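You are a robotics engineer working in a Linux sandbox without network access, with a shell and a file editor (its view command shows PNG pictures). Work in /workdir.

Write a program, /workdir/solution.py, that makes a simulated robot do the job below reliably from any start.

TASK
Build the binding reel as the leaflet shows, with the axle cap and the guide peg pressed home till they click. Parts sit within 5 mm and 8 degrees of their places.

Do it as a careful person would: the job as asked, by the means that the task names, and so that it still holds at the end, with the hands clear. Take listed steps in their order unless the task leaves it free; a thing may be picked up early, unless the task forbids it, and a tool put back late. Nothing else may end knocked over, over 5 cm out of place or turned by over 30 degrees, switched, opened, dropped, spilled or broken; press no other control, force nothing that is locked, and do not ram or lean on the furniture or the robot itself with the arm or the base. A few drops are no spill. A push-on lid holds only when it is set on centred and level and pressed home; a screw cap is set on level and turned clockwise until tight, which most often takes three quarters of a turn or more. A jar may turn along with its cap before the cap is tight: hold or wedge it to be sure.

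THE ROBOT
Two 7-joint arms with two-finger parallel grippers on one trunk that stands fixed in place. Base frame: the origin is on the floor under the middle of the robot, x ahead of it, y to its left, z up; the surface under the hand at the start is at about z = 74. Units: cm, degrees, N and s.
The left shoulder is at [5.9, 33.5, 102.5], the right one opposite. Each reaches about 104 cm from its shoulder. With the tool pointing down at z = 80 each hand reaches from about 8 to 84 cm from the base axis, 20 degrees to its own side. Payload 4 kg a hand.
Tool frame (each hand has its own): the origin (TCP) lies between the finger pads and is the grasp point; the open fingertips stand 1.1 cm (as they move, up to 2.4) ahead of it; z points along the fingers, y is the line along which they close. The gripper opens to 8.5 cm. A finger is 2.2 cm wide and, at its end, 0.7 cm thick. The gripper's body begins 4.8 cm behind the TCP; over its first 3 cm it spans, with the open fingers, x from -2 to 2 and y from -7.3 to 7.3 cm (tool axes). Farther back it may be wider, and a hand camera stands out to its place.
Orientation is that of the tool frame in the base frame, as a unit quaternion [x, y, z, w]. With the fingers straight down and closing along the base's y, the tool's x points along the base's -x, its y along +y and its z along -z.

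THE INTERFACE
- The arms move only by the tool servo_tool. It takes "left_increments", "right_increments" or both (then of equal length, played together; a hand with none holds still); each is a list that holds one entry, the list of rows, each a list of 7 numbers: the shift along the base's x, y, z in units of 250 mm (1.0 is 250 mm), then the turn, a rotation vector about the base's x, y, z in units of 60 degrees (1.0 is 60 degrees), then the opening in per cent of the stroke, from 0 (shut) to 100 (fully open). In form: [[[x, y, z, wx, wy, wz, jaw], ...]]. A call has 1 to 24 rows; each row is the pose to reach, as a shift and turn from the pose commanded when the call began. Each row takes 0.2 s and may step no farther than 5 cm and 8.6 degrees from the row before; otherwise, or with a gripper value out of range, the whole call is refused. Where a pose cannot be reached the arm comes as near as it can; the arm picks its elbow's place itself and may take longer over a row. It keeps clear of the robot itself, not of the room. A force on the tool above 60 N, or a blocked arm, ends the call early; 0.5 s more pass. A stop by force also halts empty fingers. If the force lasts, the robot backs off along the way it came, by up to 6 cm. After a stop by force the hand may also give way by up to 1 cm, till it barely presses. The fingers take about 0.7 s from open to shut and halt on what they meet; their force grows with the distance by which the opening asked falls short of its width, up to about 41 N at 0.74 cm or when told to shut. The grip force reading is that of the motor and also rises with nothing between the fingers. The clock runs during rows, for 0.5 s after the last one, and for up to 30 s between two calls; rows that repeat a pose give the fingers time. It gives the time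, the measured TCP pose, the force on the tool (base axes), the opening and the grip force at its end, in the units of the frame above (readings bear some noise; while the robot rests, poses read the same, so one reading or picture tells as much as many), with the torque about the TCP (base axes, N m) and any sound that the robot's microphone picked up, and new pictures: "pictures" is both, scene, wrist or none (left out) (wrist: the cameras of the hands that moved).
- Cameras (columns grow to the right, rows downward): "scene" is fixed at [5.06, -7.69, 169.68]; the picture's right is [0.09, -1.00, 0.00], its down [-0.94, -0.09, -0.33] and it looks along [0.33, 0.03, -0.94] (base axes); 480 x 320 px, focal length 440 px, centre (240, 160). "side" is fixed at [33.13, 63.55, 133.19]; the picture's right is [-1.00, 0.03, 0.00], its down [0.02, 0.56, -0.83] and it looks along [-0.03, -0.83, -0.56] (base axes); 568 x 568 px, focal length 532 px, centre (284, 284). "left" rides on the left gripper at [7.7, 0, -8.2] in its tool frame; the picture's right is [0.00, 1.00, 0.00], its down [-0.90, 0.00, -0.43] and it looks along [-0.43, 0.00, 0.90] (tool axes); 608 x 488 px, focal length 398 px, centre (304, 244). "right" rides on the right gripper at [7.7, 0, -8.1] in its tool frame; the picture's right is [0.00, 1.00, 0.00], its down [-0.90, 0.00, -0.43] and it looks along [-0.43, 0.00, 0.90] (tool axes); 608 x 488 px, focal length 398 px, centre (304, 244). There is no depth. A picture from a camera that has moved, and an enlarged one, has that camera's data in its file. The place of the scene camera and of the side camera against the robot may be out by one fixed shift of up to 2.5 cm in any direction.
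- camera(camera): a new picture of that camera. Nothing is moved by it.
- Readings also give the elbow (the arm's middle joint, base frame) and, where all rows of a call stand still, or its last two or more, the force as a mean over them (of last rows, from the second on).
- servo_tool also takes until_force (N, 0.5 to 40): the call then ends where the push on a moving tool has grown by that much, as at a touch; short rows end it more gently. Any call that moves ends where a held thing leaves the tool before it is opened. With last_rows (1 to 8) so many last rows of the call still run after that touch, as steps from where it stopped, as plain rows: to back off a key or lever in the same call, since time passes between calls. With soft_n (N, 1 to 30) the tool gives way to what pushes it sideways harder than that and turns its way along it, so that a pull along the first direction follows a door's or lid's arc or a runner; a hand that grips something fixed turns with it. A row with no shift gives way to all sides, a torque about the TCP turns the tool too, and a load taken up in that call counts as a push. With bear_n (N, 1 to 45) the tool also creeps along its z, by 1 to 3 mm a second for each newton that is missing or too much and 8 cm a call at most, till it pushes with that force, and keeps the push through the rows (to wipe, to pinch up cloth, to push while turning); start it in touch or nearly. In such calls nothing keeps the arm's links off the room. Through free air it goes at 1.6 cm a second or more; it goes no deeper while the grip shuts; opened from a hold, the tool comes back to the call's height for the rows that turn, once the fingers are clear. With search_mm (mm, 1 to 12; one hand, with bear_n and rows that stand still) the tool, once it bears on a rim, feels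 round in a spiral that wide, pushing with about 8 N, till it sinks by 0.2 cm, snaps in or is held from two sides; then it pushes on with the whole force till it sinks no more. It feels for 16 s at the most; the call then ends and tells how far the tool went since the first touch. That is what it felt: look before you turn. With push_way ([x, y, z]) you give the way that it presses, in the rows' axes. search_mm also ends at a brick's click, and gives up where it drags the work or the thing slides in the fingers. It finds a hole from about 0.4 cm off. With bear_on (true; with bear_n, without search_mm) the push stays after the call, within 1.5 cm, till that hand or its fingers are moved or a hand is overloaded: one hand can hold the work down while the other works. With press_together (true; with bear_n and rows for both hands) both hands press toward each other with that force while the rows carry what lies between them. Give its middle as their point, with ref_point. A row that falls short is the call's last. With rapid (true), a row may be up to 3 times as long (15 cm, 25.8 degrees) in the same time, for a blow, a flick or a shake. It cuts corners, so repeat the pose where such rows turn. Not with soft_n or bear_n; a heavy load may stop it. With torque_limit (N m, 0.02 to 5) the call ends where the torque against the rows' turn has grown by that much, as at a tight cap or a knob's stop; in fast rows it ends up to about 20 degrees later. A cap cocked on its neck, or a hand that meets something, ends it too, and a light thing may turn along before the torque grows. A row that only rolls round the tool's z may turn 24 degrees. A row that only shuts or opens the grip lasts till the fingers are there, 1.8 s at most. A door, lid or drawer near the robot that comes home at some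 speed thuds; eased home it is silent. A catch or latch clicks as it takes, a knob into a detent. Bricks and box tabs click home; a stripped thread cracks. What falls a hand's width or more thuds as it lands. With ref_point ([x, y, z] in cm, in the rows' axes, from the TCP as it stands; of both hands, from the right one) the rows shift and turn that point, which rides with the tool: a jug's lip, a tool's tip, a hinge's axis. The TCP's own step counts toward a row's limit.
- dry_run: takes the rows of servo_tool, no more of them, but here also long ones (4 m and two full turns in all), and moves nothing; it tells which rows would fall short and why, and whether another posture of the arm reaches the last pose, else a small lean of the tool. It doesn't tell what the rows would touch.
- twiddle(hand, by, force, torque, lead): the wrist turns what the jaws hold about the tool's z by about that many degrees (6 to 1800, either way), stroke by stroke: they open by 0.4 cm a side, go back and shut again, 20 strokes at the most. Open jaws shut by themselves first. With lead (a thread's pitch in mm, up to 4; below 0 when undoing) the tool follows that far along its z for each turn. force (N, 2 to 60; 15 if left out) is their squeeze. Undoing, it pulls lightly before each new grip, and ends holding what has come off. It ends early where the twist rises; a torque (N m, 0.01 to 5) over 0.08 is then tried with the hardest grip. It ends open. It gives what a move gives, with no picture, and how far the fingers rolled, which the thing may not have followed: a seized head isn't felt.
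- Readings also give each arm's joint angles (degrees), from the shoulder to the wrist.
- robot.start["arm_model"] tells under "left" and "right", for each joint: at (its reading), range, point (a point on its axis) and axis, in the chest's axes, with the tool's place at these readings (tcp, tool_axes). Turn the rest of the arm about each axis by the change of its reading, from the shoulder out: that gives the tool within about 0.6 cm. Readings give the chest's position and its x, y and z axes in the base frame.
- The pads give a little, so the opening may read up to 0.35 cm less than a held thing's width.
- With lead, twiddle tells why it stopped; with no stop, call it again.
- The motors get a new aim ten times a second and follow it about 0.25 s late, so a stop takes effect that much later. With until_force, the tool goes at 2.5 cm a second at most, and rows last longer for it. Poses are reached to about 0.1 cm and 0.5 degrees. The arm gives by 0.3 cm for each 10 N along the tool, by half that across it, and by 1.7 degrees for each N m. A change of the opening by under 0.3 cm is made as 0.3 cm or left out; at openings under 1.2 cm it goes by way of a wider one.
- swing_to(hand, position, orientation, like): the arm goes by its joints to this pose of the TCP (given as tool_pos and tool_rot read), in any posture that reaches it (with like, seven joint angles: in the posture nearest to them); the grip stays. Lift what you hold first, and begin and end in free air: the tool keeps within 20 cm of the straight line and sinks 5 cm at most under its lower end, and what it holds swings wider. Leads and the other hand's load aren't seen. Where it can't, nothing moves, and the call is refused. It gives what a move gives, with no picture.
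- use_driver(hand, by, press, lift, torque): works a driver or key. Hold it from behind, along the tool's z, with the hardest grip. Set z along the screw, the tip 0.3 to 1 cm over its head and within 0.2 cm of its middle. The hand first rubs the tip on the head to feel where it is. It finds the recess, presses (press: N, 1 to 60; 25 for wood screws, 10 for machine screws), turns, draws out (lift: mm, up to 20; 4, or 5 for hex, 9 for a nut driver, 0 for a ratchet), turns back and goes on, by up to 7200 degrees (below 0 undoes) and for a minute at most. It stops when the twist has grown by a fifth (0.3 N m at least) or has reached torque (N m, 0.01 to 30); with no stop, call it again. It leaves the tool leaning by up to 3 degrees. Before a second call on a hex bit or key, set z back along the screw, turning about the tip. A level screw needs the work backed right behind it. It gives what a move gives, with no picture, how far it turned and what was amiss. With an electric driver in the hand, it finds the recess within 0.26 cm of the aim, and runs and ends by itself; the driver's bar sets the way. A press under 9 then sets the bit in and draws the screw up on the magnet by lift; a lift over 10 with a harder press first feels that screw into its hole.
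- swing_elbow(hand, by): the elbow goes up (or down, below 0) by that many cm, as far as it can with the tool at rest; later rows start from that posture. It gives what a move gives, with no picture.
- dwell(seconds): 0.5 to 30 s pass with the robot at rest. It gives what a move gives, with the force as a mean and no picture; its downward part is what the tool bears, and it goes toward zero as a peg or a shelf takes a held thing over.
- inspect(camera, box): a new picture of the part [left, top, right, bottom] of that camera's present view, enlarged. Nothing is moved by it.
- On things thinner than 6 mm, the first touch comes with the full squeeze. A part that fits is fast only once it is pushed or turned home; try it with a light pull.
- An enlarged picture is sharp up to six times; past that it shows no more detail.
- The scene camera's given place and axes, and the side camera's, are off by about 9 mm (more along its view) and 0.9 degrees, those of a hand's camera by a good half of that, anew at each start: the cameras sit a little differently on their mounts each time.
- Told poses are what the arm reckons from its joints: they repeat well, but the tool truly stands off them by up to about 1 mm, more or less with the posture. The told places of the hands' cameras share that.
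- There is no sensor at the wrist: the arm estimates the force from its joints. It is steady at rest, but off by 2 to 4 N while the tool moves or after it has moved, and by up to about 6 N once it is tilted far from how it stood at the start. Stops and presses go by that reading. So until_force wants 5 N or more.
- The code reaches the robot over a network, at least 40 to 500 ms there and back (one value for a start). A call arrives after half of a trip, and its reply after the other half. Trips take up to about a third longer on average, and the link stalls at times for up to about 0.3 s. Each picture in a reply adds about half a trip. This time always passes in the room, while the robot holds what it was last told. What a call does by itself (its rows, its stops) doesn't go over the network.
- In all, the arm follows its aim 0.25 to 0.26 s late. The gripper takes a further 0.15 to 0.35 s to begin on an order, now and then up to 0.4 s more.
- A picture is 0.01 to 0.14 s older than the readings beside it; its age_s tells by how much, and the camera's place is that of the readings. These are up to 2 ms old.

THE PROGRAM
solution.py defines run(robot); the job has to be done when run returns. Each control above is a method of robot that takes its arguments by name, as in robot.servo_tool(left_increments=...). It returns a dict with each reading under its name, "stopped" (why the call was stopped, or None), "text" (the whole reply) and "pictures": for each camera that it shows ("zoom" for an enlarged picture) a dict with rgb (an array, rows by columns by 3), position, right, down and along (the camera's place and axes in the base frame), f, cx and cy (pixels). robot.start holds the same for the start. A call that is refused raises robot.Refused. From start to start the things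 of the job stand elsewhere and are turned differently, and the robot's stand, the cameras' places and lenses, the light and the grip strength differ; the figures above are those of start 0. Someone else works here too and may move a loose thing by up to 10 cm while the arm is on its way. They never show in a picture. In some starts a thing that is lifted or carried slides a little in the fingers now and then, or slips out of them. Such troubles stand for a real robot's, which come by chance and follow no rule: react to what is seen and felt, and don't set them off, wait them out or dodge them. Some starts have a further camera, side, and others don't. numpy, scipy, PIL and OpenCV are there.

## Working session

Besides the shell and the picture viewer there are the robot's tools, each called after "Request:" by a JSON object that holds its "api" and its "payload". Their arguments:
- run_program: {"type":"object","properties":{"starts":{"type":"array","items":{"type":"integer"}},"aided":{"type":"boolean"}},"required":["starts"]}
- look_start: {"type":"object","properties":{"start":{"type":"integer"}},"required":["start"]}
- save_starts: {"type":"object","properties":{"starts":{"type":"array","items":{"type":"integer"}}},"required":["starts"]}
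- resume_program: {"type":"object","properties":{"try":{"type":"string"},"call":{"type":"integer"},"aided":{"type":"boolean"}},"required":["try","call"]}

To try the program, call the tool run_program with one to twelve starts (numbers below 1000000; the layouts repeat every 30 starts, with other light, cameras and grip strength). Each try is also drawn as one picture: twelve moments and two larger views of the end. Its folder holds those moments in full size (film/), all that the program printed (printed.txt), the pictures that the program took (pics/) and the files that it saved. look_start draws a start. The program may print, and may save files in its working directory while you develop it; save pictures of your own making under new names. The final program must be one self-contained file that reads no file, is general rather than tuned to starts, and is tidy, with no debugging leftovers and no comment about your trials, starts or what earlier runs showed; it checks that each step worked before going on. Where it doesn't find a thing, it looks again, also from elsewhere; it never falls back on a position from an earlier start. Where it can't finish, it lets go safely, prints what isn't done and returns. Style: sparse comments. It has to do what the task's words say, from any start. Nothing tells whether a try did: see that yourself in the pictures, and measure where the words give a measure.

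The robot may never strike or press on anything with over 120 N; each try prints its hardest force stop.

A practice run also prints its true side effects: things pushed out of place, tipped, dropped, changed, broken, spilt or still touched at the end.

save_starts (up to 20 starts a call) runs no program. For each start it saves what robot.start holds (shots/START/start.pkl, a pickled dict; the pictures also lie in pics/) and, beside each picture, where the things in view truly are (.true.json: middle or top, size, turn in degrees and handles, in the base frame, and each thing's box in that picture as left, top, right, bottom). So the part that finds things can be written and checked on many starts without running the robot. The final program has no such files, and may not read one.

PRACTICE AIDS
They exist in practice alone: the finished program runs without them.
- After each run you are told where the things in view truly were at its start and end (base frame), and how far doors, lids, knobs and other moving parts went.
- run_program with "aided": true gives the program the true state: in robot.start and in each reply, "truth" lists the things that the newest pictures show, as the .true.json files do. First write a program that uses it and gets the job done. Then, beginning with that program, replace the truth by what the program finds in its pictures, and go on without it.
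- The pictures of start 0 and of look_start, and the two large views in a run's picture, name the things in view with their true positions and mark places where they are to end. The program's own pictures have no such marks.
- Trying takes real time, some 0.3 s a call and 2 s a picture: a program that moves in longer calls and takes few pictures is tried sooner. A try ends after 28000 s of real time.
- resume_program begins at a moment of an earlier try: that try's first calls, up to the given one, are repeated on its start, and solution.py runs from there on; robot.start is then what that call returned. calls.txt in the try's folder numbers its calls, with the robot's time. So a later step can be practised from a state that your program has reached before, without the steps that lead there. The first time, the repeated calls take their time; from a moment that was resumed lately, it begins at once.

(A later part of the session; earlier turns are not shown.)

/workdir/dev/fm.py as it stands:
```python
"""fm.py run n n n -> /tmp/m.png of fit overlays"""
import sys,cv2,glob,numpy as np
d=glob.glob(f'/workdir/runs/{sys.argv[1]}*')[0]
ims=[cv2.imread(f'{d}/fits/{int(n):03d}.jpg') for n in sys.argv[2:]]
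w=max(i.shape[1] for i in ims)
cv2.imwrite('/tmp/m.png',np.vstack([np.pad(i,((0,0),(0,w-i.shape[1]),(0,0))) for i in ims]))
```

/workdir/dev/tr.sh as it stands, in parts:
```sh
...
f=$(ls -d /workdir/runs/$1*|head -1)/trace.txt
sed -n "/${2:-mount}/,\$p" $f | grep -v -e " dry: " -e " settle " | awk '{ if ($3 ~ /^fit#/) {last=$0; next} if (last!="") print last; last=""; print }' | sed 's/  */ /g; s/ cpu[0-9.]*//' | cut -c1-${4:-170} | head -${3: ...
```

Request:
{"api": "run_program", "payload": {"starts": [31,34,39,41,42,43,47,48,49,50,51,52], "aided": true}}

```text
start 31: the program ran to its end; ended at 571 s after 428 calls; force stops 0; side effects: none; picture: runs/030_start31/film.png
truly, at the start (base frame, cm): reel base middle [50.4, 9.6, 76.1], turned -91.0 degrees; reel upright middle [53.7, -8.6, 80.8], turned -91.0 degrees; reel upright middle [53.6, -14.2, 80.8], turned -91.0 degrees; crank axle middle [37.6, -9.8, 79.0], turned -89.0 degrees; reel disc middle [54.1, 33.6, 79.6], turned 2.0 degrees; reel disc middle [54.1, 29.6, 79.6], turned 2.0 degrees; coral binding roll middle [38.2, 34.7, 78.3], turned 63.0 degrees; axle cap middle [38.1, 26.7, 76.8], turned 168.0 degrees; guide peg middle [35.9, 14.8, 79.0], turned -91.0 degrees; axle rest middle [37.7, -8.3, 78.0], turned -91.0 degrees; peg holder middle [35.9, 14.8, 75.8], turned -91.0 degrees; blue project board middle [45.4, 10.7, 74.4], turned -91.0 degrees; upright holder middle [53.6, -11.4, 75.6], turned -91.0 degrees; disc holder middle [54.1, 31.6, 76.1], turned -91.0 degrees; roll rest middle [38.1, 30.7, 75.3], turned -91.0 degrees
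truly, at the end (base frame, cm): reel base middle [50.4, 9.6, 76.1], turned -91.0 degrees; reel upright middle [50.3, 7.6, 81.0], turned -91.0 degrees; reel upright middle [50.3, 2.2, 81.0], turned -91.0 degrees; crank axle middle [50.4, 5.9, 82.7], turned 173.0 degrees; reel disc middle [50.4, 12.3, 84.5], turned -1.0 degrees; reel disc middle [50.4, 8.5, 84.5], turned 179.0 degrees; coral binding roll middle [50.4, 10.4, 84.5], turned 179.0 degrees; axle cap middle [50.4, 13.8, 84.5], turned 176.0 degrees; guide peg middle [44.6, 14.1, 79.6], turned -60.0 degrees; disc holder middle [54.1, 31.6, 76.1], turned -91.0 degrees; upright holder middle [53.6, -11.4, 75.6], turned -91.0 degrees; axle rest middle [37.6, -8.3, 78.0], turned -91.0 degrees; roll rest middle [38.1, 30.7, 75.3], turned -91.0 degrees; binding reel leaflet middle [77.6, -3.0, 87.3], turned -91.0 degrees; peg holder middle [35.9, 14.8, 75.8], turned -91.0 degrees; blue project board middle [45.4, 10.6, 74.4], turned -91.0 degrees
The reel is built.
calls 428 t 571 real 1131 cpu 58 done 8

start 34: the program ran to its end; ended at 588 s after 447 calls; force stops 0; side effects: none; picture: runs/030_start34/film.png
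truly, at the start (base frame, cm): reel base middle [52.1, -0.7, 76.1], turned -92.0 degrees; reel upright middle [55.0, -19.0, 80.8], turned -92.0 degrees; reel upright middle [54.8, -24.6, 80.8], turned -92.0 degrees; crank axle middle [39.0, -19.8, 79.0], turned -91.0 degrees; reel disc middle [56.4, 23.2, 79.6], turned 1.0 degrees; reel disc middle [56.3, 19.2, 79.6], turned 0.0 degrees; coral binding roll middle [40.4, 24.7, 78.3], turned 62.0 degrees; axle cap middle [40.2, 16.7, 76.8], turned 167.0 degrees; guide peg middle [37.8, 4.8, 79.0], turned -92.0 degrees; axle rest middle [39.0, -18.3, 78.0], turned -92.0 degrees; blue project board middle [47.1, 0.5, 74.4], turned -92.0 degrees; upright holder middle [54.9, -21.8, 75.6], turned -92.0 degrees; roll rest middle [40.3, 20.7, 75.3], turned -92.0 degrees; peg holder middle [37.8, 4.8, 75.8], turned -92.0 degrees; disc holder middle [56.3, 21.2, 76.1], turned -92.0 degrees
truly, at the end (base frame, cm): reel base middle [52.1, -0.7, 76.1], turned -92.0 degrees; reel upright middle [52.1, -2.7, 81.0], turned -92.0 degrees; reel upright middle [51.9, -8.0, 81.0], turned -92.0 degrees; crank axle middle [52.0, -4.3, 82.7], turned 132.0 degrees; reel disc middle [52.3, 2.0, 84.5], turned 5.0 degrees; reel disc middle [52.1, -1.8, 84.5], turned -2.0 degrees; coral binding roll middle [52.2, 0.1, 84.5], turned 177.0 degrees; axle cap middle [52.3, 3.7, 84.5], turned 11.0 degrees; guide peg middle [46.5, 4.0, 79.6], turned -92.0 degrees; upright holder middle [54.9, -21.8, 75.6], turned -92.0 degrees; disc holder middle [56.3, 21.2, 76.1], turned -92.0 degrees; axle rest middle [39.0, -18.3, 78.0], turned -92.0 degrees; roll rest middle [40.3, 20.7, 75.3], turned -92.0 degrees; binding reel leaflet middle [77.9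, 10.8, 87.3], turned -85.0 degrees; peg holder middle [37.8, 4.8, 75.8], turned -92.0 degrees; blue project board middle [47.2, 0.5, 74.4], turned -92.0 degrees
The reel is built.
calls 447 t 588 real 1286 cpu 57 done 8

start 39: the program ran to its end; ended at 542 s after 416 calls; force stops 0; side effects: none; picture: runs/030_start39/film.png
truly, at the start (base frame, cm): reel base middle [58.1, 7.5, 76.1], turned -89.0 degrees; reel upright middle [61.9, -10.7, 80.8], turned -89.0 degrees; reel upright middle [62.0, -16.3, 80.8], turned -89.0 degrees; crank axle middle [45.9, -12.3, 79.0], turned -88.0 degrees; reel disc middle [61.2, 31.5, 79.6], turned 4.0 degrees; reel disc middle [61.2, 27.5, 79.6], turned 3.0 degrees; coral binding roll middle [45.1, 32.2, 78.3], turned 65.0 degrees; axle cap middle [45.3, 24.2, 76.8], turned 170.0 degrees; guide peg middle [43.5, 12.2, 79.0], turned -89.0 degrees; roll rest middle [45.2, 28.2, 75.3], turned -89.0 degrees; disc holder middle [61.2, 29.5, 76.1], turned -89.0 degrees; axle rest middle [45.9, -10.8, 78.0], turned -89.0 degrees; peg holder middle [43.5, 12.2, 75.8], turned -89.0 degrees; blue project board middle [53.1, 8.4, 74.4], turned -89.0 degrees; upright holder middle [61.9, -13.5, 75.6], turned -89.0 degrees
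truly, at the end (base frame, cm): reel base middle [58.1, 7.4, 76.1], turned -89.0 degrees; reel upright middle [58.1, 5.4, 81.0], turned -89.0 degrees; reel upright middle [58.2, 0.0, 81.0], turned -89.0 degrees; crank axle middle [58.3, 3.6, 82.7], turned 176.0 degrees; reel disc middle [58.1, 10.2, 84.5], turned -179.0 degrees; reel disc middle [58.2, 6.3, 84.5], turned 2.0 degrees; coral binding roll middle [58.1, 8.3, 84.5], turned 1.0 degrees; axle cap middle [58.1, 11.6, 84.5], turned 4.0 degrees; guide peg middle [52.3, 11.8, 79.6], turned -89.0 degrees; axle rest middle [45.9, -10.8, 78.0], turned -89.0 degrees; roll rest middle [45.2, 28.2, 75.3], turned -89.0 degrees; disc holder middle [61.2, 29.5, 76.1], turned -89.0 degrees; upright holder middle [61.9, -13.5, 75.6], turned -89.0 degrees; peg holder middle [43.5, 12.2, 75.8], turned -89.0 degrees; blue project board middle [53.1, 8.4, 74.4], turned -89.0 degrees
The reel is built.
calls 416 t 542 real 1157 cpu 59 done 8

start 41: the program ran to its end; ended at 711 s after 507 calls; force stops 0; side effects: none; picture: runs/030_start41/film.png
truly, at the start (base frame, cm): reel base middle [45.8, 1.9, 76.1], turned -90.0 degrees; reel upright middle [49.3, -16.3, 80.8], turned -90.0 degrees; reel upright middle [49.3, -21.9, 80.8], turned -90.0 degrees; crank axle middle [33.3, -17.6, 79.0], turned -89.0 degrees; reel disc middle [49.4, 25.9, 79.6], turned 3.0 degrees; reel disc middle [49.4, 21.9, 79.6], turned 2.0 degrees; coral binding roll middle [33.4, 26.9, 78.3], turned 64.0 degrees; axle cap middle [33.4, 18.9, 76.8], turned 169.0 degrees; guide peg middle [31.3, 6.9, 79.0], turned -90.0 degrees; upright holder middle [49.3, -19.1, 75.6], turned -90.0 degrees; axle rest middle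 [33.3, -16.1, 78.0], turned -90.0 degrees; blue project board middle [40.8, 2.9, 74.4], turned -90.0 degrees; disc holder middle [49.4, 23.9, 76.1], turned -90.0 degrees; peg holder middle [31.3, 6.9, 75.8], turned -90.0 degrees; binding reel leaflet middle [70.8, 6.0, 87.3], turned -96.0 degrees; roll rest middle [33.4, 22.9, 75.3], turned -90.0 degrees
truly, at the end (base frame, cm): reel base middle [45.9, 1.8, 76.1], turned -90.0 degrees; reel upright middle [45.9, -0.2, 81.0], turned -90.0 degrees; reel upright middle [45.9, -5.6, 81.0], turned -90.0 degrees; crank axle middle [45.9, -1.8, 82.7], turned 177.0 degrees; reel disc middle [45.9, 4.5, 84.5], turned 0.0 degrees; reel disc middle [45.9, 0.7, 84.5], turned 30.0 degrees; coral binding roll middle [45.9, 2.6, 84.5], turned 180.0 degrees; axle cap middle [45.9, 6.1, 84.5], turned 178.0 degrees; guide peg middle [40.0, 6.3, 79.6], turned -90.0 degrees; disc holder middle [49.4, 23.9, 76.1], turned -90.0 degrees; upright holder middle [49.3, -19.1, 75.6], turned -90.0 degrees; axle rest middle [33.3, -16.1, 78.0], turned -90.0 degrees; roll rest middle [33.4, 22.9, 75.3], turned -90.0 degrees; binding reel leaflet middle [70.8, 6.0, 87.3], turned -96.0 degrees; peg holder middle [31.3, 6.9, 75.8], turned -90.0 degrees; blue project board middle [40.8, 2.9, 74.4], turned -90.0 degrees
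The reel is built.
calls 507 t 710 real 1654 cpu 63 done 8

start 42: the program ran to its end; ended at 540 s after 419 calls; force stops 0; side effects: none; picture: runs/030_start42/film.png
truly, at the start (base frame, cm): reel base middle [59.9, 3.3, 76.1], turned -89.0 degrees; reel upright middle [60.3, -19.3, 80.8], turned -91.0 degrees; reel upright middle [60.2, -24.9, 80.8], turned -91.0 degrees; crank axle middle [44.3, -20.3, 79.0], turned -89.0 degrees; reel disc middle [61.2, 22.9, 79.6], turned 6.0 degrees; reel disc middle [61.1, 18.9, 79.6], turned 5.0 degrees; coral binding roll middle [45.2, 24.2, 78.3], turned 56.0 degrees; axle cap middle [45.0, 16.2, 76.8], turned 167.0 degrees; guide peg middle [42.8, 4.3, 79.0], turned -91.0 degrees; axle rest middle [44.3, -18.8, 78.0], turned -91.0 degrees; roll rest middle [45.1, 20.2, 75.3], turned -91.0 degrees; peg holder middle [42.8, 4.3, 75.8], turned -91.0 degrees; upright holder middle [60.2, -22.1, 75.6], turned -91.0 degrees; blue project board middle [52.2, 0.1, 74.4], turned -91.0 degrees; disc holder middle [61.2, 20.9, 76.1], turned -91.0 degrees
truly, at the end (base frame, cm): reel base middle [59.9, 3.1, 76.1], turned -89.0 degrees; reel upright middle [60.0, 1.1, 81.0], turned -89.0 degrees; reel upright middle [60.0, -4.3, 81.0], turned -89.0 degrees; crank axle middle [60.2, -0.5, 82.7], turned 179.0 degrees; reel disc middle [59.9, 5.9, 84.5], turned -179.0 degrees; reel disc middle [59.9, 2.0, 84.5], turned -180.0 degrees; coral binding roll middle [59.9, 4.0, 84.5], turned -179.0 degrees; axle cap middle [59.8, 7.5, 84.5], turned 18.0 degrees; guide peg middle [54.1, 7.4, 79.6], turned -59.0 degrees; axle rest middle [44.3, -18.8, 78.0], turned -91.0 degrees; roll rest middle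 [45.1, 20.2, 75.3], turned -91.0 degrees; upright holder middle [60.2, -22.1, 75.6], turned -91.0 degrees; disc holder middle [61.2, 20.9, 76.1], turned -91.0 degrees; peg holder middle [42.7, 4.3, 75.8], turned -91.0 degrees; blue project board middle [52.2, 0.1, 74.4], turned -91.0 degrees
The reel is built.
calls 419 t 540 real 1112 cpu 59 done 8

start 43: the program ran to its end; ended at 498 s after 447 calls; force stops 0; side effects: none; picture: runs/030_start43/film.png
truly, at the start (base frame, cm): reel base middle [48.1, -6.3, 76.1], turned -90.0 degrees; reel upright middle [51.6, -24.5, 80.8], turned -90.0 degrees; reel upright middle [51.6, -30.1, 80.8], turned -90.0 degrees; crank axle middle [35.6, -25.8, 79.0], turned -89.0 degrees; reel disc middle [51.5, 17.7, 79.6], turned 3.0 degrees; reel disc middle [51.5, 13.7, 79.6], turned 2.0 degrees; coral binding roll middle [35.5, 18.7, 78.3], turned 64.0 degrees; axle cap middle [35.5, 10.7, 76.8], turned 169.0 degrees; guide peg middle [33.5, -1.3, 79.0], turned -90.0 degrees; disc holder middle [51.5, 15.7, 76.1], turned -90.0 degrees; axle rest middle [35.6, -24.3, 78.0], turned -90.0 degrees; roll rest middle [35.5, 14.7, 75.3], turned -90.0 degrees; upright holder middle [51.6, -27.3, 75.6], turned -90.0 degrees; blue project board middle [43.1, -5.3, 74.4], turned -90.0 degrees; binding reel leaflet middle [74.5, -3.4, 87.3], turned -101.0 degrees; peg holder middle [33.5, -1.3, 75.8], turned -90.0 degrees
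truly, at the end (base frame, cm): reel base middle [48.1, -6.3, 76.1], turned -90.0 degrees; reel upright middle [48.1, -8.3, 81.0], turned -90.0 degrees; reel upright middle [48.0, -13.7, 81.0], turned -90.0 degrees; crank axle middle [48.0, -9.9, 82.7], turned 36.0 degrees; reel disc middle [48.0, -3.6, 84.5], turned 0.0 degrees; reel disc middle [48.0, -7.4, 84.5], turned 0.0 degrees; coral binding roll middle [48.0, -5.5, 84.5], turned 0.0 degrees; axle cap middle [48.0, -2.0, 84.5], turned 34.0 degrees; guide peg middle [42.2, -1.8, 79.6], turned -73.0 degrees; disc holder middle [51.5, 15.7, 76.1], turned -90.0 degrees; upright holder middle [51.6, -27.3, 75.6], turned -90.0 degrees; axle rest middle [35.6, -24.3, 78.0], turned -90.0 degrees; roll rest middle [35.6, 14.7, 75.3], turned -90.0 degrees; peg holder middle [33.6, -1.3, 75.8], turned -90.0 degrees; binding reel leaflet middle [74.5, -3.4, 87.3], turned -101.0 degrees; blue project board middle [43.1, -5.3, 74.4], turned -90.0 degrees
The reel is built.
calls 447 t 498 real 1142 cpu 69 done 8

start 47: the program ran to its end; ended at 542 s after 449 calls; force stops 0; side effects: none; picture: runs/030_start47/film.png
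truly, at the start (base frame, cm): reel base middle [46.2, 5.0, 76.1], turned -92.0 degrees; reel upright middle [49.2, -13.2, 80.8], turned -92.0 degrees; reel upright middle [49.1, -18.8, 80.8], turned -92.0 degrees; crank axle middle [33.2, -14.1, 79.0], turned -90.0 degrees; reel disc middle [50.3, 28.9, 79.6], turned 1.0 degrees; reel disc middle [50.2, 24.9, 79.6], turned 1.0 degrees; coral binding roll middle [34.4, 30.4, 78.3], turned 62.0 degrees; axle cap middle [34.2, 22.4, 76.8], turned 167.0 degrees; guide peg middle [31.8, 10.4, 79.0], turned -92.0 degrees; upright holder middle [49.2, -16.0, 75.6], turned -92.0 degrees; axle rest middle [33.2, -12.6, 78.0], turned -92.0 degrees; blue project board middle [41.2, 6.2, 74.4], turned -92.0 degrees; disc holder middle [50.3, 26.9, 76.1], turned -92.0 degrees; binding reel leaflet middle [72.6, 1.1, 87.3], turned -97.0 degrees; roll rest middle [34.3, 26.4, 75.3], turned -92.0 degrees; peg holder middle [31.8, 10.4, 75.8], turned -92.0 degrees
truly, at the end (base frame, cm): reel base middle [46.2, 5.0, 76.1], turned -92.0 degrees; reel upright middle [46.2, 3.0, 81.0], turned -92.0 degrees; reel upright middle [46.0, -2.5, 81.0], turned -92.0 degrees; crank axle middle [46.1, 1.2, 82.7], turned 4.0 degrees; reel disc middle [46.3, 7.7, 84.5], turned -1.0 degrees; reel disc middle [46.2, 3.9, 84.5], turned 178.0 degrees; coral binding roll middle [46.3, 5.8, 84.5], turned 178.0 degrees; axle cap middle [46.3, 9.2, 84.5], turned 5.0 degrees; guide peg middle [40.5, 9.7, 79.6], turned -47.0 degrees; disc holder middle [50.3, 26.9, 76.1], turned -92.0 degrees; upright holder middle [49.1, -16.0, 75.6], turned -92.0 degrees; roll rest middle [34.3, 26.4, 75.3], turned -92.0 degrees; axle rest middle [33.2, -12.6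, 78.0], turned -92.0 degrees; binding reel leaflet middle [72.6, 1.1, 87.3], turned -97.0 degrees; peg holder middle [31.8, 10.4, 75.8], turned -92.0 degrees; blue project board middle [41.2, 6.2, 74.4], turned -92.0 degrees
The reel is built.
calls 449 t 541 real 1094 cpu 58 done 8

start 48: the program ran to its end; ended at 479 s after 421 calls; force stops 0; side effects: none; picture: runs/030_start48/film.png
truly, at the start (base frame, cm): reel base middle [56.5, 7.0, 76.1], turned -88.0 degrees; reel upright middle [60.6, -11.1, 80.8], turned -88.0 degrees; reel upright middle [60.8, -16.7, 80.8], turned -88.0 degrees; crank axle middle [44.7, -12.9, 79.0], turned -87.0 degrees; reel disc middle [59.2, 31.1, 79.6], turned 4.0 degrees; reel disc middle [59.4, 27.1, 79.6], turned 4.0 degrees; coral binding roll middle [43.2, 31.6, 78.3], turned 66.0 degrees; axle cap middle [43.5, 23.6, 76.8], turned 171.0 degrees; guide peg middle [41.9, 11.5, 79.0], turned -88.0 degrees; axle rest middle [44.6, -11.4, 78.0], turned -88.0 degrees; peg holder middle [41.9, 11.5, 75.8], turned -88.0 degrees; blue project board middle [51.5, 7.8, 74.4], turned -88.0 degrees; roll rest middle [43.3, 27.6, 75.3], turned -88.0 degrees; disc holder middle [59.3, 29.1, 76.1], turned -88.0 degrees; upright holder middle [60.7, -13.9, 75.6], turned -88.0 degrees
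truly, at the end (base frame, cm): reel base middle [56.6, 7.0, 76.1], turned -88.0 degrees; reel upright middle [56.6, 5.0, 81.0], turned -88.0 degrees; reel upright middle [56.8, -0.4, 81.0], turned -88.0 degrees; crank axle middle [57.1, 3.2, 82.7], turned -180.0 degrees; reel disc middle [56.5, 9.7, 84.5], turned 2.0 degrees; reel disc middle [56.6, 5.9, 84.5], turned 2.0 degrees; coral binding roll middle [56.6, 7.8, 84.5], turned 2.0 degrees; axle cap middle [56.5, 11.2, 84.5], turned 3.0 degrees; guide peg middle [50.7, 11.3, 79.6], turned -88.0 degrees; axle rest middle [44.6, -11.4, 78.0], turned -88.0 degrees; disc holder middle [59.3, 29.1, 76.1], turned -88.0 degrees; roll rest middle [43.4, 27.6, 75.3], turned -88.0 degrees; upright holder middle [60.7, -13.9, 75.6], turned -88.0 degrees; peg holder middle [41.9, 11.5, 75.8], turned -88.0 degrees; blue project board middle [51.5, 7.8, 74.4], turned -88.0 degrees
The reel is built.
calls 421 t 479 real 1026 cpu 62 done 8

start 49: the program ran to its end; ended at 557 s after 481 calls; force stops 0; side effects: none; picture: runs/030_start49/film.png
truly, at the start (base frame, cm): reel base middle [46.9, 9.0, 76.1], turned -92.0 degrees; reel upright middle [49.8, -9.3, 80.8], turned -92.0 degrees; reel upright middle [49.6, -14.9, 80.8], turned -92.0 degrees; crank axle middle [33.7, -10.1, 79.0], turned -91.0 degrees; reel disc middle [51.2, 32.9, 79.6], turned 1.0 degrees; reel disc middle [51.1, 28.9, 79.6], turned 0.0 degrees; coral binding roll middle [35.3, 34.4, 78.3], turned 62.0 degrees; axle cap middle [35.0, 26.4, 76.8], turned 167.0 degrees; guide peg middle [32.6, 14.5, 79.0], turned -92.0 degrees; disc holder middle [51.2, 30.9, 76.1], turned -92.0 degrees; axle rest middle [33.8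, -8.6, 78.0], turned -92.0 degrees; roll rest middle [35.1, 30.4, 75.3], turned -92.0 degrees; upright holder middle [49.7, -12.1, 75.6], turned -92.0 degrees; blue project board middle [41.9, 10.2, 74.4], turned -92.0 degrees; peg holder middle [32.6, 14.5, 75.8], turned -92.0 degrees; binding reel leaflet middle [73.5, 6.4, 87.3], turned -96.0 degrees
truly, at the end (base frame, cm): reel base middle [46.9, 9.0, 76.1], turned -92.0 degrees; reel upright middle [46.9, 7.0, 81.0], turned -92.0 degrees; reel upright middle [46.7, 1.6, 81.0], turned -92.0 degrees; crank axle middle [46.8, 5.3, 82.7], turned 51.0 degrees; reel disc middle [47.1, 11.9, 84.5], turned 159.0 degrees; reel disc middle [46.9, 7.9, 84.5], turned 178.0 degrees; coral binding roll middle [47.0, 9.9, 84.5], turned 177.0 degrees; axle cap middle [47.1, 13.3, 84.5], turned 6.0 degrees; guide peg middle [41.3, 13.7, 79.6], turned -61.0 degrees; disc holder middle [51.2, 30.9, 76.1], turned -92.0 degrees; upright holder middle [49.7, -12.1, 75.6], turned -92.0 degrees; roll rest middle [35.2, 30.4, 75.3], turned -92.0 degrees; axle rest middle [33.8, -8.5, 78.0], turned -92.0 degrees; binding reel leaflet middle [73.5, 6.4, 87.3], turned -96.0 degrees; peg holder middle [32.6, 14.5, 75.8], turned -92.0 degrees; blue project board middle [42.0, 10.2, 74.4], turned -92.0 degrees
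The reel is built.
calls 481 t 557 real 1405 cpu 64 done 8

start 50: the program ran to its end; ended at 779 s after 564 calls; force stops 0; side effects: reel axle is still touched; picture: runs/030_start50/film.png
truly, at the start (base frame, cm): reel base middle [57.6, 0.7, 76.1], turned -92.0 degrees; reel upright middle [60.4, -17.6, 80.8], turned -92.0 degrees; reel upright middle [60.2, -23.2, 80.8], turned -92.0 degrees; crank axle middle [44.4, -18.4, 79.0], turned -91.0 degrees; reel disc middle [61.9, 24.5, 79.6], turned 1.0 degrees; reel disc middle [61.7, 20.5, 79.6], turned 0.0 degrees; coral binding roll middle [45.9, 26.1, 78.3], turned 62.0 degrees; axle cap middle [45.6, 18.1, 76.8], turned 167.0 degrees; guide peg middle [43.2, 6.1, 79.0], turned -92.0 degrees; axle rest middle [44.4, -16.9, 78.0], turned -92.0 degrees; upright holder middle [60.3, -20.4, 75.6], turned -92.0 degrees; roll rest middle [45.8, 22.1, 75.3], turned -92.0 degrees; blue project board middle [52.6, 1.8, 74.4], turned -92.0 degrees; disc holder middle [61.8, 22.5, 76.1], turned -92.0 degrees; peg holder middle [43.2, 6.1, 75.8], turned -92.0 degrees; binding reel leaflet middle [84.0, -2.7, 87.3], turned -91.0 degrees
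truly, at the end (base frame, cm): reel base middle [56.9, -10.1, 76.1], turned -92.0 degrees; reel upright middle [56.2, -14.0, 78.0], turned -36.0 degrees; reel upright middle [56.3, -26.9, 82.6], turned -96.0 degrees; crank axle middle [56.3, -29.0, 85.0], turned 93.0 degrees; reel disc middle [61.9, 24.5, 79.6], turned -21.0 degrees; reel disc middle [61.7, 20.5, 79.6], turned -21.0 degrees; coral binding roll middle [45.9, 26.1, 78.3], turned 59.0 degrees; axle cap middle [45.6, 18.1, 76.8], turned 167.0 degrees; guide peg middle [43.2, 6.1, 79.0], turned -92.0 degrees; upright holder middle [60.2, -25.9, 75.6], turned -93.0 degrees; axle rest middle [44.4, -16.9, 78.0], turned -92.0 degrees; roll rest middle [45.8, 22.1, 75.3], turned -92.0 degrees; disc holder middle [61.8, 22.5, 76.1], turned -92.0 degrees; peg holder middle [43.2, 6.1, 75.8], turned -92.0 degrees; blue project board middle [52.6, 1.8, 74.4], turned -92.0 degrees; binding reel leaflet middle [84.0, -2.7, 87.3], turned -91.0 degrees
Trying again: the axle does not go in
Trying again: the axle does not go in
Trying again: the right hand has no free way
Trying again: the right hand has no free way
Trying again: the right hand has no free way
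Trying again: the base is not where it was
Trying again: the right hand has no free way
Trying again: the base is not where it was
Trying again: the right hand has no free way
Trying again: the base is not where it was
Trying again: the right hand has no free way
Stopped: the right hand has no free way. Not fitted: axle, disc, roll, disc, cap, peg
The hands are not clear: the right hand has no free way
The hands are not clear: the right hand has no free way
The hands are not clear: the right hand has no free way
calls 564 t 779 real 1642 cpu 108 done 2

start 51: the program ran to its end; ended at 771 s after 575 calls; force stops 0; side effects: none; picture: runs/030_start51/film.png
truly, at the start (base frame, cm): reel base middle [63.6, 7.2, 76.1], turned -87.0 degrees; reel upright middle [65.0, -13.2, 80.8], turned -91.0 degrees; reel upright middle [64.9, -18.8, 80.8], turned -91.0 degrees; crank axle middle [48.9, -14.3, 79.0], turned -88.0 degrees; reel disc middle [65.6, 29.0, 79.6], turned 4.0 degrees; reel disc middle [65.5, 25.0, 79.6], turned 4.0 degrees; coral binding roll middle [49.6, 30.2, 78.3], turned 58.0 degrees; axle cap middle [49.5, 22.2, 76.8], turned 168.0 degrees; guide peg middle [47.3, 10.3, 79.0], turned -91.0 degrees; roll rest middle [49.6, 26.2, 75.3], turned -91.0 degrees; axle rest middle [49.0, -12.8, 78.0], turned -91.0 degrees; disc holder middle [65.6, 27.0, 76.1], turned -91.0 degrees; peg holder middle [47.3, 10.3, 75.8], turned -91.0 degrees; upright holder middle [64.9, -16.0, 75.6], turned -91.0 degrees; blue project board middle [56.7, 6.1, 74.4], turned -91.0 degrees
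truly, at the end (base frame, cm): reel base middle [63.6, 7.2, 76.1], turned -87.0 degrees; reel upright middle [63.7, 5.2, 81.0], turned -87.0 degrees; reel upright middle [64.0, -0.2, 81.0], turned -87.0 degrees; crank axle middle [63.8, 3.4, 82.7], turned 29.0 degrees; reel disc middle [63.4, 9.9, 84.5], turned -177.0 degrees; reel disc middle [63.7, 6.1, 84.5], turned 4.0 degrees; coral binding roll middle [63.6, 8.0, 84.5], turned 4.0 degrees; axle cap middle [63.3, 11.4, 84.5], turned 30.0 degrees; guide peg middle [57.6, 11.3, 79.6], turned -70.0 degrees; axle rest middle [49.0, -12.8, 78.0], turned -91.0 degrees; roll rest middle [49.5, 26.2, 75.3], turned -91.0 degrees; upright holder middle [64.9, -16.0, 75.6], turned -91.0 degrees; disc holder middle [65.6, 27.0, 76.1], turned -91.0 degrees; peg holder middle [47.3, 10.2, 75.8], turned -91.0 degrees; blue project board middle [56.8, 6.1, 74.4], turned -91.0 degrees
Trying again: the disc slipped from the fingers
Trying again: the disc slipped from the fingers
Trying again: the disc was not gripped
Trying again: the disc was not gripped
The reel is built.
calls 575 t 771 real 1419 cpu 94 done 8

start 52: the program ran to its end; ended at 572 s after 423 calls; force stops 0; side effects: none; picture: runs/030_start52/film.png
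truly, at the start (base frame, cm): reel base middle [60.8, -5.6, 76.1], turned -89.0 degrees; reel upright middle [64.5, -23.8, 80.8], turned -89.0 degrees; reel upright middle [64.6, -29.4, 80.8], turned -89.0 degrees; crank axle middle [48.6, -25.3, 79.0], turned -88.0 degrees; reel disc middle [63.9, 18.4, 79.6], turned 3.0 degrees; reel disc middle [63.9, 14.4, 79.6], turned 3.0 degrees; coral binding roll middle [47.9, 19.2, 78.3], turned 65.0 degrees; axle cap middle [48.0, 11.2, 76.8], turned 170.0 degrees; guide peg middle [46.2, -0.9, 79.0], turned -89.0 degrees; roll rest middle [47.9, 15.2, 75.3], turned -89.0 degrees; axle rest middle [48.5, -23.8, 78.0], turned -89.0 degrees; disc holder middle [63.9, 16.4, 76.1], turned -89.0 degrees; upright holder middle [64.6, -26.6, 75.6], turned -89.0 degrees; blue project board middle [55.7, -4.7, 74.4], turned -89.0 degrees; peg holder middle [46.2, -0.9, 75.8], turned -89.0 degrees
truly, at the end (base frame, cm): reel base middle [60.8, -5.7, 76.1], turned -89.0 degrees; reel upright middle [60.8, -7.7, 81.0], turned -89.0 degrees; reel upright middle [60.9, -13.1, 81.0], turned -89.0 degrees; crank axle middle [60.9, -9.5, 82.7], turned 174.0 degrees; reel disc middle [60.8, -3.0, 84.5], turned 176.0 degrees; reel disc middle [60.9, -6.8, 84.5], turned -180.0 degrees; coral binding roll middle [60.8, -4.9, 84.5], turned -180.0 degrees; axle cap middle [60.8, -1.6, 84.5], turned -180.0 degrees; guide peg middle [54.9, -1.3, 79.6], turned -87.0 degrees; axle rest middle [48.5, -23.8, 78.0], turned -89.0 degrees; roll rest middle [47.9, 15.2, 75.3], turned -89.0 degrees; disc holder middle [63.9, 16.4, 76.1], turned -89.0 degrees; upright holder middle [64.6, -26.6, 75.6], turned -89.0 degrees; peg holder middle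 [46.2, -0.9, 75.8], turned -89.0 degrees; blue project board middle [55.7, -4.7, 74.4], turned -89.0 degrees
The reel is built.
calls 423 t 572 real 1230 cpu 55 done 8
```

```bash
cd /workdir; sed -n '/insert axle/,$p' runs/030_start50/trace.txt | grep -v -e " dry: " -e " settle " | awk '{ if ($3 ~ /^fit#/) {last=$0; next} if (last!="") print last; last=""; print }' | sed 's/  */ /g; s/ cpu[0-9.]*//' | grep -v -e "watch" -e "advance ->" | cut -c1-230 | head -75
```

```text
 111 173.0 insert axle
 116 184.1 fit#52 base:1.00/49 upright:1.00/28 upright:0.92/27 | 
 116 184.1 refit base . 0.10 -> True
 116 184.1 carry P[11.2 5. 9.7] lean179 cam-0
 119 186.7 fit#55 axle:0.15/31 | 
 119 186.7 grip_is_good -> True
 120 189.9 travel right P[25.4 5. 10.4] lean16 cam-0 j [ 10 39 15 93 -33 54 -70] elbow y -31 6s
 122 189.9 fit#56 base:0.94/24 upright:0.98/4 upright:0.97/34 axle:0.94/70 | base[ 0.01 -0.13 0. 0. 0. -0.09]
 122 189.9 measure axle 0.10 -> (14.75 0.18 1.33)
 122 189.9 align axle 12.95
 133 201.8 fit#57 base:0.91/25 upright:0.98/18 upright:0.98/30 axle:0.93/70 | 
 133 201.8 measure axle -> (12.92 0.05 0.45)
 133 201.8 advance axle 11.40
 134 205.3 servo {'until_force': 8} r [21.5 -0. 10.61] F[ 2. 1. -1.]
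 135 206.5 servo {'until_force': 8} r [21.02 -0.01 10.62] F[ 2. 0. -1.]
 137 206.5 fit#58 base:0.87/29 upright:0.98/27 upright:0.99/26 axle:0.92/66 | 
 137 206.5 measure axle 0.50 -> (11.34 0.05 0.58)
 137 206.5 align axle 7.50
 145 213.9 fit#59 base:0.89/52 upright:0.98/27 upright:0.97/27 axle:0.90/62 | 
 145 213.9 measure axle -> (7.48 0.17 0.49)
 149 216.8 fit#60 base:0.89/52 upright:0.98/27 upright:0.98/27 axle:0.89/63 | 
 149 216.8 measure axle -> (7.42 0.21 0.42)
 158 224.7 fit#61 base:0.83/52 upright:0.99/26 upright:0.94/26 axle:0.90/63 | uprigh[ 0.01 0. 0.12 -0.03 0.92 -0.02]
 158 224.7 measure axle -> (7.46 0.10 1.35)
 163 228.7 fit#62 base:0.95/52 upright:0.99/27 upright:0.96/21 axle:0.89/61 | uprigh[-0.01 0. 0.05 -0.06 1.84 -0.15]
 163 228.7 measure axle -> (7.53 0.22 1.36)
 163 228.7 advance axle 5.80
 164 232.1 servo {'until_force': 8} r [16.26 0.04 11.24] F[ 2. -0. -5.]
 165 233.3 servo {'until_force': 8} r [15.69 0.02 11.24] F[ 1. 0. -4.]
 167 233.3 fit#63 base:0.84/59 upright:0.98/26 upright:0.98/27 axle:0.86/57 | uprigh[ 0.02 0. -0.05 0.01 -1.84 0.06] grip[-0.04 -0. 0.02 -0.63 1.48 -0.12]
 167 233.3 measure axle 0.50 -> (6.25 0.18 0.61)
 168 235.6 align axle 7.50
 174 241.1 fit#64 base:0.90/56 upright:0.94/26 upright:0.89/19 axle:0.80/60 | base[ 0.41 -0.01 0. 0. 0. 0.04] uprigh[ 0.01 0.01 0.19 -0.21 0.83 0.1 ] uprigh[-0.01 0. 0.08 -0.08 2.5 -0.18] grip[-0.19 -0.01 0.09 0.1 1.12 -0.08]
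 174 241.1 measure axle -> (6.31 0.46 2.53)
 179 245.3 fit#65 base:0.96/53 upright:0.98/27 upright:0.94/19 axle:0.88/63 | uprigh[ 0. -0. -0.16 0.07 0.2 0.14] uprigh[-0.01 0. 0.06 -0.07 2.49 -0.22] grip[ 0.19 -0.01 -0.11 -0.37 -1.25 0.21]
 179 245.3 measure axle -> (7.66 0.45 3.79)
 182 247.6 fit#66 base:0.89/51 upright:1.00/27 upright:0.97/20 axle:0.89/62 | 
 182 247.6 measure axle -> (7.66 0.03 0.65)
 182 247.6 advance axle 5.80
 183 251.0 servo {'until_force': 8} r [16.32 0.02 11.51] F[ 2. 0. -3.]
 184 252.3 servo {'until_force': 8} r [15.54 0.05 11.51] F[ 2. 0. -3.]
 186 252.3 fit#67 base:0.85/61 upright:0.99/26 upright:0.98/28 axle:0.87/57 | uprigh[ 0.01 0. 0. -0.03 -1.78 0.1 ] uprigh[ 0.03 -0. -0.03 0.07 -2.13 0.07]
 186 252.3 measure axle 0.50 -> (6.17 0.03 0.67)
 187 255.2 align axle 7.50
 191 258.8 fit#71 base:0.82/57 upright:0.97/26 upright:0.91/20 axle:0.89/59 | base[ 0.74 -0.01 0. 0. 0. -0.13] uprigh[ 0. 0.01 0.14 -0.17 1.27 0.06] uprigh[ 0.01 0.01 0.11 -0.08 1.29 -0.13]
 191 258.8 measure axle -> (6.22 0.07 0.38)
 200 276.5 fit#78 base:0.88/100 upright:0.95/35 upright:0.98/37 axle:0.86/91 | base[ 1.28 -0.07 0. 0. 0. 0.16] uprigh[-0.01 0.02 0.09 -0.36 1.76 0.08]
 200 276.5 measure axle -> (6.39 0.13 0.54)
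 203 279.5 fit#82 base:0.98/64 upright:0.98/12 upright:0.98/16 axle:0.86/53 | base[ 0.84 0.03 0. 0. 0. -0.25] uprigh[ 0.01 0.02 0.02 -0.31 2.07 0.01] uprigh[ 0.02 -0.01 0. 0.13 1.73 0.06]
 203 279.5 measure axle -> (6.43 0.05 0.43)
 213 289.4 fit#86 base:0.96/62 upright:1.00/9 upright:0.98/16 axle:0.87/53 | base[ 1.06 0.01 0. 0. 0. -0.26] uprigh[-0.01 0.03 0.01 -0.45 1.87 -0.02] uprigh[ 0.01 0.01 0.03 -0.22 1.5 0.08]
 213 289.4 measure axle -> (6.50 0.13 0.34)
 213 289.4 advance axle 5.80
 214 293.3 servo {'until_force': 8} r [15.77 -0.03 11.75] F[ 1. 0. -3.]
 216 293.3 fit#87 base:0.91/71 upright:0.68/9 upright:0.99/15 axle:0.87/53 | uprigh[-0.01 0. 0. -0.06 -1.85 0.12] uprigh[ 0. 0.03 -0.01 -0.39 -2.2 0.04]
 216 293.3 measure axle 0.50 -> (6.45 0.23 1.66)
 222 308.4 align axle 7.50
 232 316.3 fit#88 base:0.89/49 upright:0.99/27 upright:0.95/20 axle:0.91/61 | base[ 0.19 -0.02 0. 0. 0. -0.18] uprigh[-0.01 0.01 0.08 -0.14 1.99 0.17] uprigh[-0. 0.01 0.11 -0.15 1.71 -0.03]
 232 316.3 measure axle -> (6.61 0.07 1.21)
 240 323.7 fit#92 base:0.91/47 upright:0.97/26 upright:0.95/20 axle:0.91/61 | base[ 0.85 -0.06 0. 0. 0. -0.28] uprigh[-0.01 0.01 0.11 -0.15 2.34 0.21] uprigh[-0. 0. 0.11 -0.06 1.74 -0.05]
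 240 323.7 measure axle -> (6.68 0.09 1.08)
 247 330.6 fit#96 base:0.94/47 upright:0.98/27 upright:0.98/20 axle:0.92/61 | base[ 0.83 -0.02 0. 0. 0. -0.06] uprigh[-0.01 0.01 0.09 -0.13 2.59 0.15] uprigh[-0.01 0. 0.1 -0.04 1.48 0.13]
 247 330.6 measure axle -> (6.75 0.08 0.63)
 252 335.5 fit#100 base:0.95/47 upright:0.91/27 upright:0.99/24 axle:0.90/61 | base[ 0.84 -0.03 0. 0. 0. -0.09] uprigh[-0. 0. 0.05 -0.08 2.45 0.29]
 252 335.5 measure axle -> (6.80 0.02 0.52)
 252 335.5 advance axle 5.80
 253 339.6 servo {'until_force': 8} r [15.68 0.07 12.11] F[ 2. 0. -2.]
 255 339.6 fit#101 base:0.91/50 upright:0.98/27 upright:0.98/20 axle:0.91/59 | uprigh[-0. -0. -0.1 0.06 -2.24 0.1 ] uprigh[ 0.01 -0. -0.06 0.01 -3.19 -0.03]
 255 339.6 measure axle 0.50 -> (6.55 0.01 0.15)
 256 341.9 !! Trouble the axle does not go in
 256 341.9 free_hands
 258 348.4 servo {'until_force': 15} r [24.14 -0.02 12.61] F[ 0. 0. -3.]
 259 348.4 fit#104 axle:0.25/26 | axle[-0.03 0.07 -0.01 1.37 1.19 2.66]
 259 348.4 grip_is_good -> True
 259 348.4 park left
```

```bash
cd /workdir; python3 dev/fm.py 030_start50 58 59 62; grep -h "measure axle" runs/030_start{31,34,39,41,42,43}/trace.txt | sed 's/.*->//; s/cpu.*//' | tr -d '\n' | fold -w 200
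```

```text
 (14.84 0.11 0.76)  (12.99 0.02 0.46)  (11.38 0.06 0.56)  (7.50 0.02 0.24)  (5.80 0.03 0.15)  (0.44 0.08 0.28)  (0.35 0.03 0.37)  (0.22 0.02 0.35)  (0.12 0.01 0.42)  (14.72 0.11 0.67)  (12.90 0.07 0.4
9)  (12.98 0.06 0.14)  (11.43 0.01 0.69)  (7.49 0.09 0.49)  (7.53 0.02 0.47)  (5.99 0.03 0.31)  (0.49 0.05 0.07)  (0.41 0.05 0.33)  (0.07 0.06 0.39)  (14.60 0.10 1.27)  (12.99 0.08 0.47)  (12.92 0.08 
0.36)  (12.97 0.10 0.31)  (12.94 0.06 0.27)  (11.49 0.03 0.55)  (7.46 0.04 0.60)  (6.14 0.09 0.54)  (0.54 0.09 0.27)  (0.48 0.03 0.29)  (0.11 0.05 0.06)  (14.60 0.21 0.28)  (13.07 0.12 0.28)  (12.91 0
.03 0.15)  (11.46 0.12 0.31)  (7.58 0.12 0.56)  (7.48 0.09 0.66)  (7.51 0.08 0.35)  (5.76 0.07 0.32)  (0.45 0.13 0.87)  (0.44 0.03 0.10)  (0.26 0.02 0.24)  (0.13 0.07 0.35)  (14.65 0.13 0.45)  (12.94 
0.08 0.84)  (12.89 0.02 0.21)  (11.39 0.05 0.39)  (7.59 0.01 0.67)  (5.92 0.05 0.77)  (0.59 0.04 0.15)  (0.51 0.04 0.42)  (0.09 0.01 0.29)  (14.75 0.16 0.27)  (13.02 0.10 0.43)  (12.94 0.03 0.30)  (11
.43 0.07 0.40)  (7.53 0.15 0.58)  (7.57 0.03 0.20)  (5.68 0.14 0.32)  (0.78 0.23 0.81)  (0.66 0.08 0.33)  (0.18 0.08 0.31) 
```

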